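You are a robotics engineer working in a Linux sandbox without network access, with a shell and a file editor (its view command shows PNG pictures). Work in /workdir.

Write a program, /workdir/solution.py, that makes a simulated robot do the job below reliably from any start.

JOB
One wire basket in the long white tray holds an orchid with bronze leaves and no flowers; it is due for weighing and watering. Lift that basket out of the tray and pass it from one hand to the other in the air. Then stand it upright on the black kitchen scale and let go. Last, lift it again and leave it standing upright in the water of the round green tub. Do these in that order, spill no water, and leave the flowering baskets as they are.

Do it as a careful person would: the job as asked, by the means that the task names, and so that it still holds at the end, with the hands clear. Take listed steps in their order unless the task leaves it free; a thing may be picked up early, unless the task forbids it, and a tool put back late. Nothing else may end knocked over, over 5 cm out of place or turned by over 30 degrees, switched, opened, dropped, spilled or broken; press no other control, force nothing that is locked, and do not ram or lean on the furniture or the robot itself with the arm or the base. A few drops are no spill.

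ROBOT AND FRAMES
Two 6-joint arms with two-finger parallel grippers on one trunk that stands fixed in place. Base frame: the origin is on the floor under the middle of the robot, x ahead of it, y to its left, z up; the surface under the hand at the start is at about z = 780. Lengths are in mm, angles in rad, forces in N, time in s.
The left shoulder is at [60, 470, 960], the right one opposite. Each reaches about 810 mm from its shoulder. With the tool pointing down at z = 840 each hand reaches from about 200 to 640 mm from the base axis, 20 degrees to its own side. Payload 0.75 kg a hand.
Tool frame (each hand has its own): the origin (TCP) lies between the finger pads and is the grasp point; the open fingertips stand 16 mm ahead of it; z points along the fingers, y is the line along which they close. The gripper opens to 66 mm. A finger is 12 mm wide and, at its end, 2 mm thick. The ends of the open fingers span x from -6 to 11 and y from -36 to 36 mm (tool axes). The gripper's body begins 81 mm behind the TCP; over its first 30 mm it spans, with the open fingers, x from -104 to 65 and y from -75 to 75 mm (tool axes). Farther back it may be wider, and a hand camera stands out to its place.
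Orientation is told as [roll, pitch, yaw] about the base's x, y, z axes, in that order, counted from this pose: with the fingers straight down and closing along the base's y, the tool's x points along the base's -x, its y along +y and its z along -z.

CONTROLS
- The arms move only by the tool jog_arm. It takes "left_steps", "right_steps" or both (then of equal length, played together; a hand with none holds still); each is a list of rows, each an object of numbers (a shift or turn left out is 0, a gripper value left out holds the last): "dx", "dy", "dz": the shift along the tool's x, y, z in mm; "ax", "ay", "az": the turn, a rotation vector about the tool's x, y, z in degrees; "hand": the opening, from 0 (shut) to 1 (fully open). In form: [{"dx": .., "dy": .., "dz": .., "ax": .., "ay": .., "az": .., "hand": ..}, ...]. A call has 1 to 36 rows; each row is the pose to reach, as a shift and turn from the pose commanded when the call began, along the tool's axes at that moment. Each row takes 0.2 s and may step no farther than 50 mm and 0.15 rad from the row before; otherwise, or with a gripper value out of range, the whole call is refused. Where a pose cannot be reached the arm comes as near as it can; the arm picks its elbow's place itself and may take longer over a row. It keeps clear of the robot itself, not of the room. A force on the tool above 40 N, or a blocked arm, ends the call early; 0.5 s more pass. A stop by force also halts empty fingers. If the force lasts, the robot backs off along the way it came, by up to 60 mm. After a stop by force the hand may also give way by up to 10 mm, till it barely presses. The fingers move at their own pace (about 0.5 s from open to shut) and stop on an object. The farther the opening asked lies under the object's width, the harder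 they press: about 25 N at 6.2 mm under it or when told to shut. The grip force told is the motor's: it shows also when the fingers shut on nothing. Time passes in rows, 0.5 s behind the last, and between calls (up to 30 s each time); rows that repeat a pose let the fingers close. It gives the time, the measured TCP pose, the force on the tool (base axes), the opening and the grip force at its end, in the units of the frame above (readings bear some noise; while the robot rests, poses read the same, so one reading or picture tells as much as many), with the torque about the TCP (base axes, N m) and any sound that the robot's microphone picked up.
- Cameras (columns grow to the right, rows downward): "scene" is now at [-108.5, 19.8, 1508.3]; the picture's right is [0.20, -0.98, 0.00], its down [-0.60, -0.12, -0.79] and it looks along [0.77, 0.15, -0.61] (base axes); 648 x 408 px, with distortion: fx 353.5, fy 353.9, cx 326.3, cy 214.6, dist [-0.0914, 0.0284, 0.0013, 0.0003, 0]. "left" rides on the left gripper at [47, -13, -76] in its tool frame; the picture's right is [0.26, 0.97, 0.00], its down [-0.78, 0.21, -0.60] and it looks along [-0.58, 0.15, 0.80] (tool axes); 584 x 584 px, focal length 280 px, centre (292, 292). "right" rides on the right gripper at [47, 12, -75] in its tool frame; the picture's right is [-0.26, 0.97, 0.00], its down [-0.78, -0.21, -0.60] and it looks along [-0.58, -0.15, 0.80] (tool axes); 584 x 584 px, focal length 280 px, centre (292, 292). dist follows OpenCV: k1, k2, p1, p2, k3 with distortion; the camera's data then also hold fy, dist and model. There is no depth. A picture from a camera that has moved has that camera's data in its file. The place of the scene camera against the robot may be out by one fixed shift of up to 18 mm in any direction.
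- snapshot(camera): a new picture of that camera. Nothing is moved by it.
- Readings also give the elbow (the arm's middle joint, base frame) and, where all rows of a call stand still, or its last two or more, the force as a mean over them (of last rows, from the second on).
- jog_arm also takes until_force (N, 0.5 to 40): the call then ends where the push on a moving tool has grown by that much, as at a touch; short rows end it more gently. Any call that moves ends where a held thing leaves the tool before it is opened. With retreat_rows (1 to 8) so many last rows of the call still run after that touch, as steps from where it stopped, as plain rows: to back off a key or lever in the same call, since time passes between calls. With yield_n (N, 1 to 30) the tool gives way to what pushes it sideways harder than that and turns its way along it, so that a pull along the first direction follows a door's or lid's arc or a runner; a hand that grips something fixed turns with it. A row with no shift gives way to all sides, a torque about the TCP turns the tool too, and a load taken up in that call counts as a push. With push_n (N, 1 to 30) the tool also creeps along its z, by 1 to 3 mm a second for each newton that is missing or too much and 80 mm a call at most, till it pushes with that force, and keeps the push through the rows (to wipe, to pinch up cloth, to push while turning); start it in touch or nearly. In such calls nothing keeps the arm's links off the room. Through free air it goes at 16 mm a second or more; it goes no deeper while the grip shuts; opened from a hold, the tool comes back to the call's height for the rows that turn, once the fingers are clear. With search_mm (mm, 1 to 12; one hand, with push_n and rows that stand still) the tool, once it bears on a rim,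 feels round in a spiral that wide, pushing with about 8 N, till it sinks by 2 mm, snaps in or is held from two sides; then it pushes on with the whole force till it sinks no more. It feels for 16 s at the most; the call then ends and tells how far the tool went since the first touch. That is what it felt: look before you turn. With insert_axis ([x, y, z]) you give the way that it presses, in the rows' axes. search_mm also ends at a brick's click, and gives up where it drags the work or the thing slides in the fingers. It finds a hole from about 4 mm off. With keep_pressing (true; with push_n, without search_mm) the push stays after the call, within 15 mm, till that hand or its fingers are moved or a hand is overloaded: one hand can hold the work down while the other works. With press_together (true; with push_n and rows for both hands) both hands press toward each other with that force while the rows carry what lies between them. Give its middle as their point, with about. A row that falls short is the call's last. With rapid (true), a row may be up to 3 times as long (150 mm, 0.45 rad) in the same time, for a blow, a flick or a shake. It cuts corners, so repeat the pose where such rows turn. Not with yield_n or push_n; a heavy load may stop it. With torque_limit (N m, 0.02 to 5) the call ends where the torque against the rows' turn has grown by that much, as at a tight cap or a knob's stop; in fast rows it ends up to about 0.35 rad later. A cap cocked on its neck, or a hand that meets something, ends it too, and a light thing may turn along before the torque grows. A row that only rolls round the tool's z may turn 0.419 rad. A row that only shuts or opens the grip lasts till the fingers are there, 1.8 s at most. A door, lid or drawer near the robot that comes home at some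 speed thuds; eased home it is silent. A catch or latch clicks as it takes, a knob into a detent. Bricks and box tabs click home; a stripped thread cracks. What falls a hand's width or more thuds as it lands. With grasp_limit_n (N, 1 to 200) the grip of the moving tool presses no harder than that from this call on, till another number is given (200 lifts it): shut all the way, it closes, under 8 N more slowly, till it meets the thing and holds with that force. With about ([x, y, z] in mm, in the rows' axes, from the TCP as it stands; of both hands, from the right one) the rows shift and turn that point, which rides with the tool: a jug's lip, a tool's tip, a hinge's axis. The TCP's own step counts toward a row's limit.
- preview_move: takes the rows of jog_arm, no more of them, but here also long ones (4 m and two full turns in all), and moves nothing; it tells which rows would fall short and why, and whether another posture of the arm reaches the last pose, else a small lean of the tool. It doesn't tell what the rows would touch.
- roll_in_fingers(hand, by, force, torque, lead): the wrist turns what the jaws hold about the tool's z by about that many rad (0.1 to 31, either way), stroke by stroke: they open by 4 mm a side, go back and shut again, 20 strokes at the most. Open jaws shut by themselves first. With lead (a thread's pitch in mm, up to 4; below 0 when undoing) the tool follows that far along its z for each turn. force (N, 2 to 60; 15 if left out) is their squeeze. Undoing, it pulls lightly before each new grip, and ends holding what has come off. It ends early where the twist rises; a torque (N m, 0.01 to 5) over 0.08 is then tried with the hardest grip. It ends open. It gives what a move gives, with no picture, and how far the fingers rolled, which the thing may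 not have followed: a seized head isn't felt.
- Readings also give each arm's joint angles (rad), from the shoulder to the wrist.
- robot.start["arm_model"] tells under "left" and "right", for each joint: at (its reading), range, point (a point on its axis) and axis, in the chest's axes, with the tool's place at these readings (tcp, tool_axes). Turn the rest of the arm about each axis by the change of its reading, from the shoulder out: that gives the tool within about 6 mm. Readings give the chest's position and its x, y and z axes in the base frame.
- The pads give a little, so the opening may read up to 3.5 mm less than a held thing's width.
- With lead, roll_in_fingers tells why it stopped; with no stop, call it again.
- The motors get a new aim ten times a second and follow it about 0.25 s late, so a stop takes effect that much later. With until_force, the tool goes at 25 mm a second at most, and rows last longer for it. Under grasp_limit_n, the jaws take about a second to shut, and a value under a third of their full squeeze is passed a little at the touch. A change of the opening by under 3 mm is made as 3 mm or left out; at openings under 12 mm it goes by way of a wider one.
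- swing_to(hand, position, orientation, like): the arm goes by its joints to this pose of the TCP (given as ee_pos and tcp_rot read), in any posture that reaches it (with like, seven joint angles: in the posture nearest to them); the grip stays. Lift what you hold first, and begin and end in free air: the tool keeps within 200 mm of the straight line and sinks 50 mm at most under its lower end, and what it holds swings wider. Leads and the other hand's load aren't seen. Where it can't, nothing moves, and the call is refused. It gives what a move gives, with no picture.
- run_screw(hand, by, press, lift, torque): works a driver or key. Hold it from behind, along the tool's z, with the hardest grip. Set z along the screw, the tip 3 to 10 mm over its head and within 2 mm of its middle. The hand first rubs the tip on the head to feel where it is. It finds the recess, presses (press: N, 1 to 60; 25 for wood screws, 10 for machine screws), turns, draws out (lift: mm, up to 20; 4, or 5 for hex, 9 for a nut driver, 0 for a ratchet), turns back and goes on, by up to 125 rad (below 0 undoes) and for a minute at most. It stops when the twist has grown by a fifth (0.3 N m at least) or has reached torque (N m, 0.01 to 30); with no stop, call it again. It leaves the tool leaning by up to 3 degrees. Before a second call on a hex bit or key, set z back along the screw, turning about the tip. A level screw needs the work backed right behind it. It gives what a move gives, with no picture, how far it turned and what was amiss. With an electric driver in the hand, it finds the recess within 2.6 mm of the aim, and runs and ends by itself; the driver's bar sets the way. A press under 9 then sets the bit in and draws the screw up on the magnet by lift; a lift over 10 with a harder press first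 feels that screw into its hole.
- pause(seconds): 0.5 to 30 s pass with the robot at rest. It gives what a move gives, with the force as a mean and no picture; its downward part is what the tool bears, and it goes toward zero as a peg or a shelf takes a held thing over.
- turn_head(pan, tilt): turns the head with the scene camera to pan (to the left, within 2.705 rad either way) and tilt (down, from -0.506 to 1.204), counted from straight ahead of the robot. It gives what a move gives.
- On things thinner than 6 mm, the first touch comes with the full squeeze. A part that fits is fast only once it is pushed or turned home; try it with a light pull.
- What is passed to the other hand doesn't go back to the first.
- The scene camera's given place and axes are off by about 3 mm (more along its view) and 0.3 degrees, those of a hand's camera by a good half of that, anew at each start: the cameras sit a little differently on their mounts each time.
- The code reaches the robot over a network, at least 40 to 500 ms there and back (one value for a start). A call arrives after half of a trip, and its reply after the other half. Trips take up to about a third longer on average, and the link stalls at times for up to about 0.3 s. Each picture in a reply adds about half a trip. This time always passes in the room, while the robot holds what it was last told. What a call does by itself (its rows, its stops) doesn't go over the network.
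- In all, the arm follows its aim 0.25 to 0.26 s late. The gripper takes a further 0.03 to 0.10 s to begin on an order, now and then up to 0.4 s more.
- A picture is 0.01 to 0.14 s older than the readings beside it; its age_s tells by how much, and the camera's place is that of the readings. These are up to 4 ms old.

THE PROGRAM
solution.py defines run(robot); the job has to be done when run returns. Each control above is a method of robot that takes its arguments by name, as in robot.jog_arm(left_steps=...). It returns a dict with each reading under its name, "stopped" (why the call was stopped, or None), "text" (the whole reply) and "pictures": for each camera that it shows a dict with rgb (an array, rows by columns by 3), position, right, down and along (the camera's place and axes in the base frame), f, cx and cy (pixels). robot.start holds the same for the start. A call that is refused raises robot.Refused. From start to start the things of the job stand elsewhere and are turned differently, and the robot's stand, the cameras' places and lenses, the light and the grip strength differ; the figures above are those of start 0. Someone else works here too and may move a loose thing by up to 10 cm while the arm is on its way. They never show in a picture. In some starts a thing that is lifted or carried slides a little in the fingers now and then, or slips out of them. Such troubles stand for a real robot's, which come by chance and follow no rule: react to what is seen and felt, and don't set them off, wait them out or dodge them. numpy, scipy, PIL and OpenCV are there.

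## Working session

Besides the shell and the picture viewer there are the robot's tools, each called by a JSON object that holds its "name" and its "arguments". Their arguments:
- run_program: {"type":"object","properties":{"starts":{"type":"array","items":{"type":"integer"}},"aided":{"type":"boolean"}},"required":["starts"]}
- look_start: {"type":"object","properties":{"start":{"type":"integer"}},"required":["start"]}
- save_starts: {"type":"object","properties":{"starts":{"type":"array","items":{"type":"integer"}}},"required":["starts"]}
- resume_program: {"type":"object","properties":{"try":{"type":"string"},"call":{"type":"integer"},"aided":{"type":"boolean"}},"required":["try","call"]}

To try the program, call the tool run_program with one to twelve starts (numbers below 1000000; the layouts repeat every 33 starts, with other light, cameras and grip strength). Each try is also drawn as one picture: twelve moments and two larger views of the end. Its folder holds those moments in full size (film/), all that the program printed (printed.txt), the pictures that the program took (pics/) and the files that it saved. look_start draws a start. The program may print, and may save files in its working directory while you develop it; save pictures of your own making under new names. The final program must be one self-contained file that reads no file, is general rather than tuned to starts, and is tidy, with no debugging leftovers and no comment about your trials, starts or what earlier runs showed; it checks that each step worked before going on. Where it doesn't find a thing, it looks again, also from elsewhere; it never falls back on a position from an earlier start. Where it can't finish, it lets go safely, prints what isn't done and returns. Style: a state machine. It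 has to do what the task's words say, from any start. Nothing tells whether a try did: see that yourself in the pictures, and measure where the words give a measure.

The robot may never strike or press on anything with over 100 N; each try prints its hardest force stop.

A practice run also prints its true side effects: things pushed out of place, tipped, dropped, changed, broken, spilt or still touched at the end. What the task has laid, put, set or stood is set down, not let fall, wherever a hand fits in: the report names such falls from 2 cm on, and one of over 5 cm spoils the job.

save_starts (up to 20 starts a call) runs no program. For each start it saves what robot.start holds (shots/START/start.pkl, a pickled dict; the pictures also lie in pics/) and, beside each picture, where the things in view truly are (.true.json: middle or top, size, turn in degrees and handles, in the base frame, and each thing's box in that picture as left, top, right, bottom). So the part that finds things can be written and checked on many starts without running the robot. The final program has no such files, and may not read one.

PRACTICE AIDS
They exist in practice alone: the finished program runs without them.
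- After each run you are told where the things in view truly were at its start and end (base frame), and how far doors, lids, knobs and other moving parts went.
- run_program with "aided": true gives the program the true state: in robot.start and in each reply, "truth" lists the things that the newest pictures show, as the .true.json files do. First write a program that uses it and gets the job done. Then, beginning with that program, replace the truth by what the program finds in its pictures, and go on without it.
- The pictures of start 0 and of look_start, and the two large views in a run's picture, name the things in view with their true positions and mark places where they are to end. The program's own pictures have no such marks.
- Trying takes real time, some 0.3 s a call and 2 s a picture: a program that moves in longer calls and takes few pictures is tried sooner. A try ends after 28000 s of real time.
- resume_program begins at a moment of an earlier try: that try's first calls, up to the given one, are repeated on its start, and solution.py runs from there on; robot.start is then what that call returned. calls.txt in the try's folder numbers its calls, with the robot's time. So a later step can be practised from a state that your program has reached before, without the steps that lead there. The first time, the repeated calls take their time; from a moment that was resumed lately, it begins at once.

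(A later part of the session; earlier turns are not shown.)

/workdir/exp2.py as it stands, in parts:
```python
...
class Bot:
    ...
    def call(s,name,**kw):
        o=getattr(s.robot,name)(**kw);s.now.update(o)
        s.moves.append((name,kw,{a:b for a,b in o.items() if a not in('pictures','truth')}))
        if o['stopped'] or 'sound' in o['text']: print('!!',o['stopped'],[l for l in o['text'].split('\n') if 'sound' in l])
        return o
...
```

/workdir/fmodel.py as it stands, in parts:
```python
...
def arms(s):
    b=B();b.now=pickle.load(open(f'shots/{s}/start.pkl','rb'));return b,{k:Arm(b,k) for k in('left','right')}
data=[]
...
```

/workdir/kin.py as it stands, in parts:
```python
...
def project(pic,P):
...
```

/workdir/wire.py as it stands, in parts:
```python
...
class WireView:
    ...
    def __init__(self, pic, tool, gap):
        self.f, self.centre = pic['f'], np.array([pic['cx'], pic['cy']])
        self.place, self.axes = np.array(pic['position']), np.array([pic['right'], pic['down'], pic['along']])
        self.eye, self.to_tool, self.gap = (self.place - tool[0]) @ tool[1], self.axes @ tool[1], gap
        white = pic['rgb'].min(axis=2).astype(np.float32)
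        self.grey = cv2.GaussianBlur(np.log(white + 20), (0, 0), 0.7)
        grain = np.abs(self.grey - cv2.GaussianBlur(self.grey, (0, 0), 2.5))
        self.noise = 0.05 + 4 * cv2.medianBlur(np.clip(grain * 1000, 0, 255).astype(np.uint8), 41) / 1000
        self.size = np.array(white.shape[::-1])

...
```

View /workdir/v/a.png

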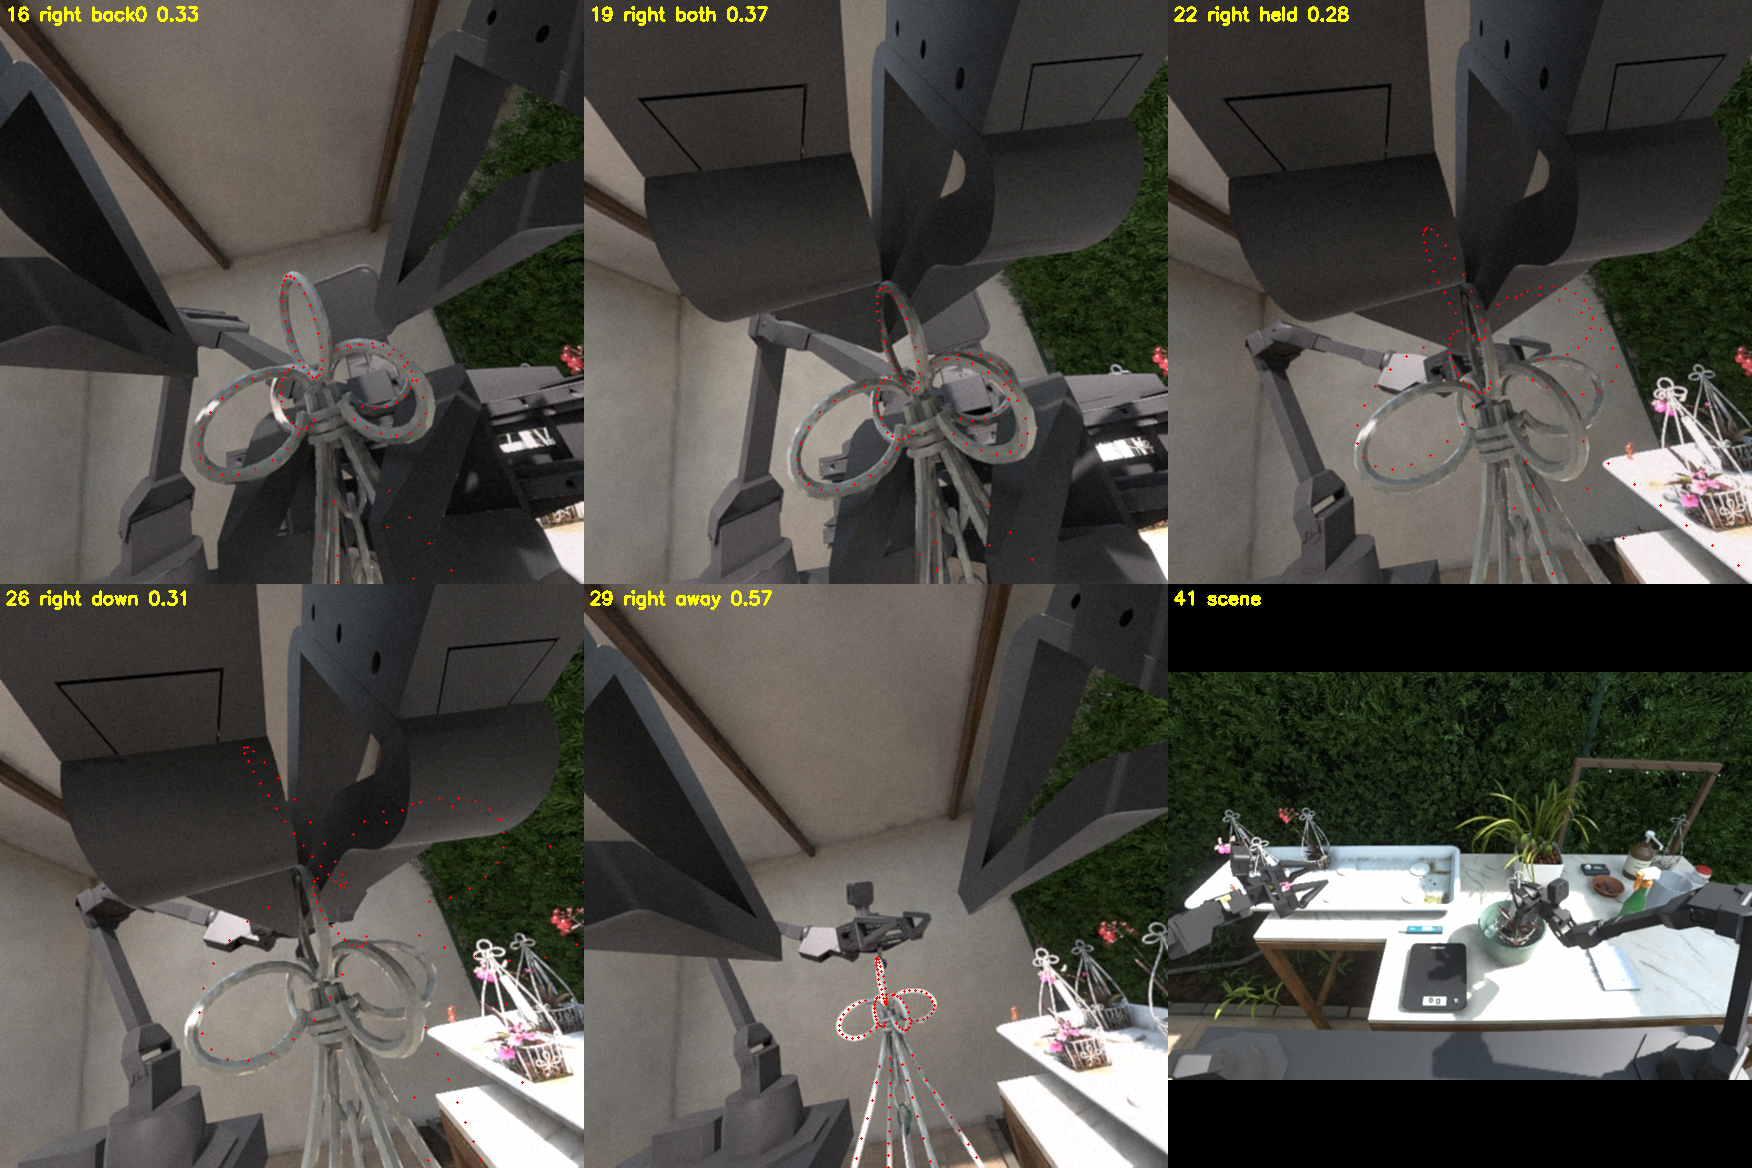

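View /workdir/runs/010_start18/film.png

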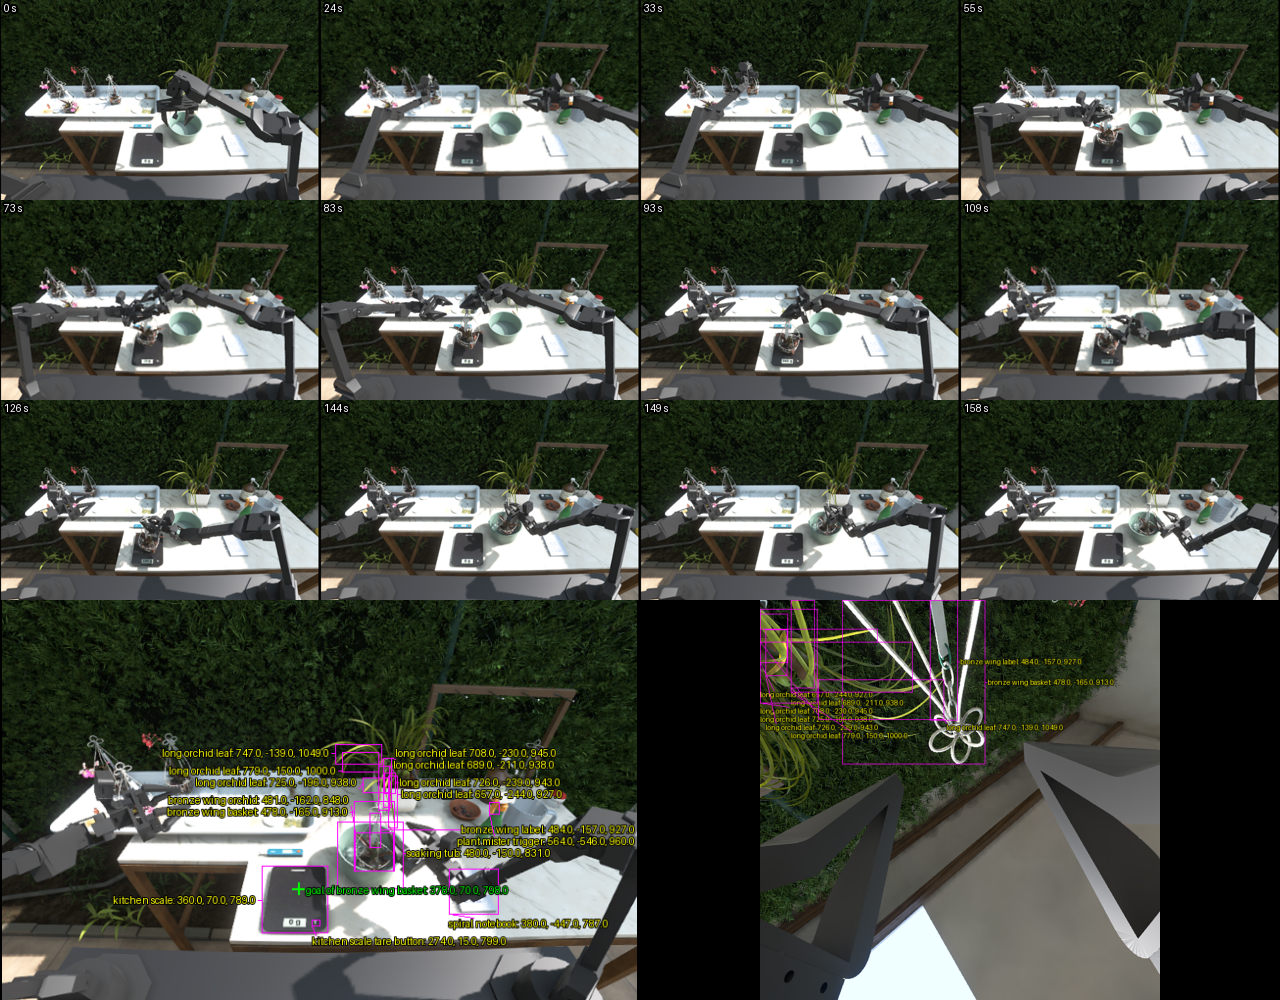

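```bash
cd /workdir && python3 - <<'E'
import pickle,cv2,numpy as np
np.set_printoptions(precision=2,suppress=True,linewidth=170)
ims=[]
for s in range(20):
    d=pickle.load(open(f'shots/{s}/start.pkl','rb'));p=d['pictures']['scene']
    print(s,d['left_ee_pos'],d['right_ee_pos'],d['head pan, tilt'],round(p['f']),p['rgb'].shape,np.array(p['position']))
    im=p['rgb'][:,:,::-1].copy();cv2.putText(im,str(s),(5,25),0,.8,(0,255,255),2);ims.append(im)
print({k:v for k,v in p.items() if k!='rgb'})
cv2.imwrite('v/a.png',np.vstack([np.hstack(ims[i:i+3]) for i in range(0,12,3)]))
E
```

```text
0 [320.5, 724.1, 1046.8] [267.9, -111.1, 1084.5] [0.197, 0.661] 354 (408, 648, 3) [-108.5   19.8 1508.3]
1 [291.3, 752.0, 1062.7] [280.3, -73.6, 1070.1] [0.15, 0.927] 347 (408, 648, 3) [-123.1   12.7 1483.7]
2 [275.2, 762.3, 1021.0] [347.0, -70.6, 1032.5] [0.279, 0.682] 317 (408, 648, 3) [-111.2   27.4 1506.3]
3 [305.6, 738.1, 1019.7] [278.9, -79.6, 1072.5] [0.269, 0.829] 276 (408, 648, 3) [-118.9   24.3 1492.3]
4 [293.7, 750.9, 1091.8] [281.4, -70.7, 1097.4] [-0.11, 0.981] 321 (408, 648, 3) [-126.6   -8.9 1479.2]
5 [283.5, 759.3, 1092.4] [277.5, -84.1, 1069.3] [-0.204, 0.805] 297 (408, 648, 3) [-115.9  -18.8 1494.6]
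6 [279.2, 760.8, 1046.0] [350.3, -51.4, 1031.7] [-0.103, 1.012] 282 (408, 648, 3) [-129.    -8.1 1476.6]
7 [319.3, 727.2, 1066.8] [336.4, -110.4, 1032.3] [0.323, 0.661] 282 (408, 648, 3) [-111.6   31.9 1508.3]
8 [277.2, 756.7, 1111.9] [346.6, -73.4, 1032.0] [-0.201, 0.724] 293 (408, 648, 3) [-111.6  -19.4 1502.1]
9 [309.3, 734.6, 1020.6] [329.4, -129.6, 1054.3] [-0.08, 0.862] 325 (408, 648, 3) [-117.9   -7.1 1489.3]
10 [283.3, 758.2, 1062.0] [343.6, -84.6, 1031.8] [0.302, 0.801] 367 (408, 648, 3) [-118.    27.7 1494.9]
11 [308.6, 734.7, 1020.4] [335.5, -113.5, 1032.8] [-0.103, 0.792] 341 (408, 648, 3) [-113.8   -9.6 1495.7]
12 [315.1, 728.4, 1023.0] [264.2, -119.0, 1074.7] [-0.077, 0.614] 292 (408, 648, 3) [-104.7   -7.9 1513.1]
13 [328.3, 717.3, 1069.5] [266.5, -114.2, 1096.0] [-0.052, 0.649] 350 (408, 648, 3) [-106.    -5.3 1509.7]
14 [296.0, 747.4, 1046.3] [347.9, -65.7, 1032.1] [-0.091, 0.948] 363 (408, 648, 3) [-124.    -7.5 1481.9]
15 [337.3, 704.6, 1019.7] [304.1, -181.9, 1076.1] [-0.183, 0.878] 372 (408, 648, 3) [-120.2  -16.1 1487.9]
16 [292.0, 752.0, 1082.7] [338.6, -104.7, 1032.6] [-0.218, 0.862] 366 (408, 648, 3) [-119.8  -19.3 1489.3]
17 [316.8, 726.9, 1020.8] [339.0, -101.8, 1032.6] [-0.08, 0.764] 375 (408, 648, 3) [-112.1   -7.6 1498.2]
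18 [223.7, 683.5, 1150.2] [283.7, -60.3, 1085.2] [-0.005, 0.693] 289 (408, 648, 3) [-108.    -0.5 1505.3]
19 [326.2, 717.7, 1023.6] [273.6, -95.8, 1057.2] [-0.113, 0.89] 279 (408, 648, 3) [-120.2   -9.9 1486.7]
{'position': array([-120.2,   -9.9, 1486.7]), 'right': array([-0.11, -0.99,  0.  ]), 'down': array([-0.77,  0.09, -0.63]), 'along': array([ 0.62, -0.07, -0.78]), 'f': 278.6, 'cx': 326.3, 'cy': 214.6, 'fy': 279.0, 'dist': array([-0.09,  0.03,  0.  ,  0.  ,  0.  ]), 'model': 'radial', 'age_s': 0.094}
```

View /workdir/v/a.png

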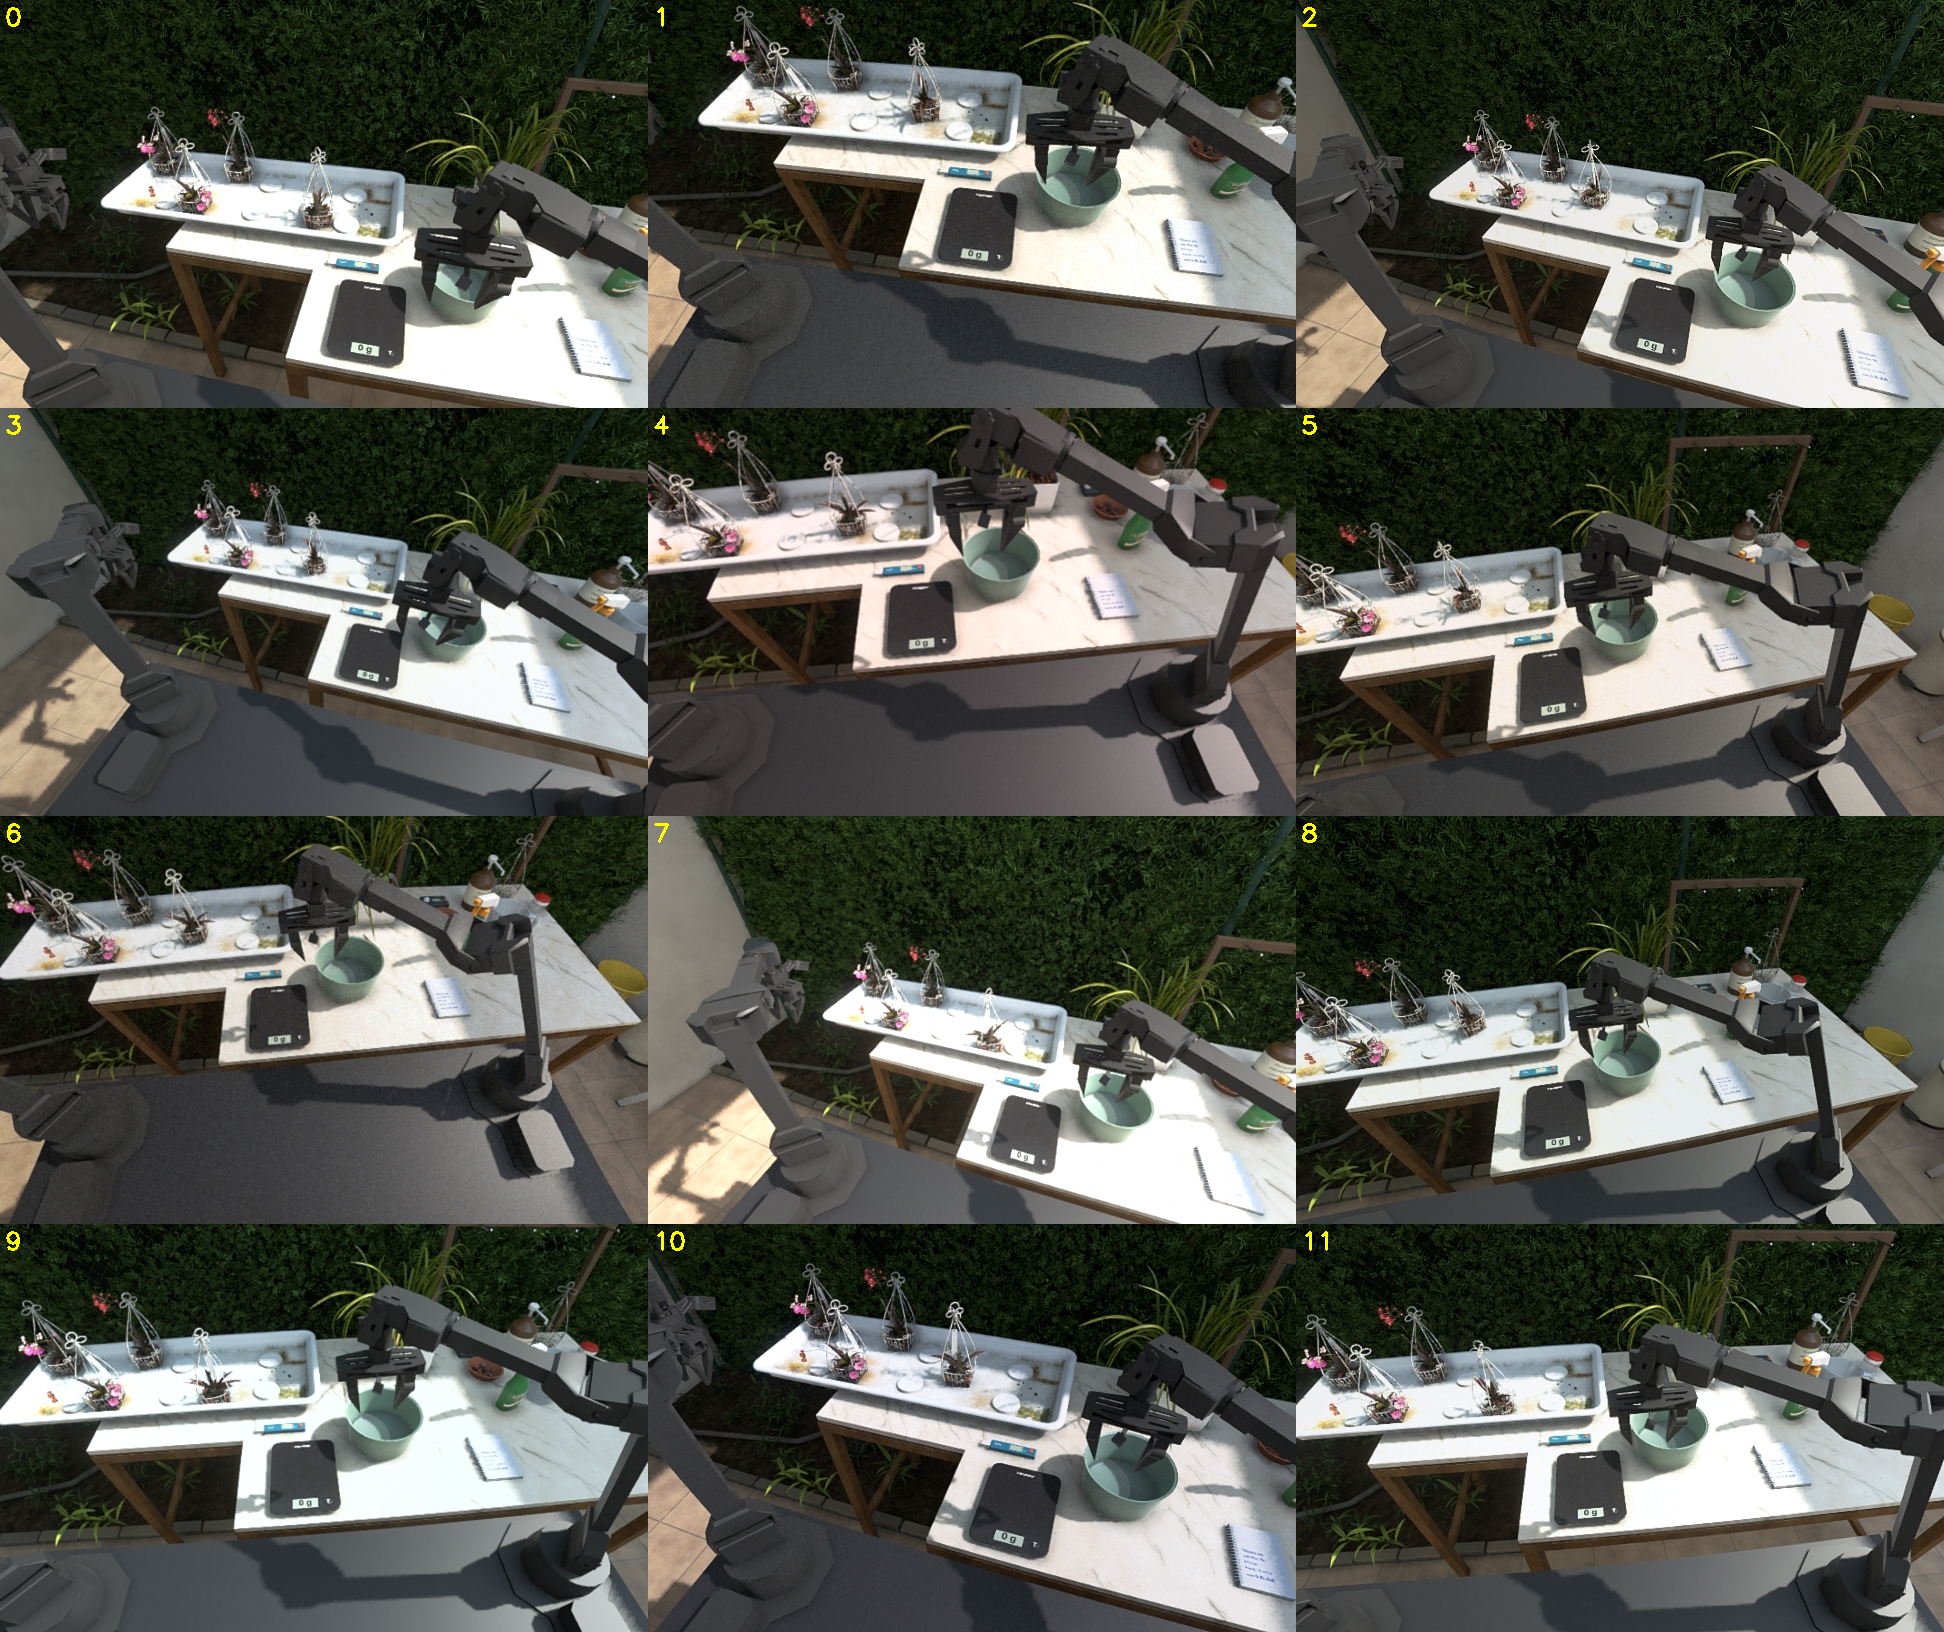

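```bash
cd /workdir && python3 - <<'E'
import pickle,cv2,numpy as np,json
from kin import project
log,moves=pickle.load(open('runs/010_start18/log.pkl','rb'))
ims=[]
def crop(pic,c):
    u=np.ravel(project(pic,np.array([c],float)))[:2];x,y=int(u[0]),int(u[1])
    im=np.pad(pic['rgb'],((80,80),(80,80),(0,0)))[y+80-75:y+80+55,x+80-55:x+80+55,::-1]
    return cv2.resize(im,None,fx=3.5,fy=3.5,interpolation=cv2.INTER_CUBIC)
for i in (10,21,28,38,48):
    l=log[i];b=[t for t in l['truth'] if t['name']=='bronze wing basket'][0];ims.append(crop(l['pic'],b['centre']))
for s in (0,2,7,8,9):
    d=pickle.load(open(f'shots/{s}/start.pkl','rb'));T=json.load(open(f'shots/{s}/pics/000_scene.true.json'));T=T if isinstance(T,list) else T['things']
    b=[t for t in T if t['name']=='bronze wing basket'][0];ims.append(crop(d['pictures']['scene'],b['centre']))
cv2.imwrite('v/a.png',np.vstack([np.hstack(ims[:5]),np.hstack(ims[5:])]))
E
```

```text
(no output)
```

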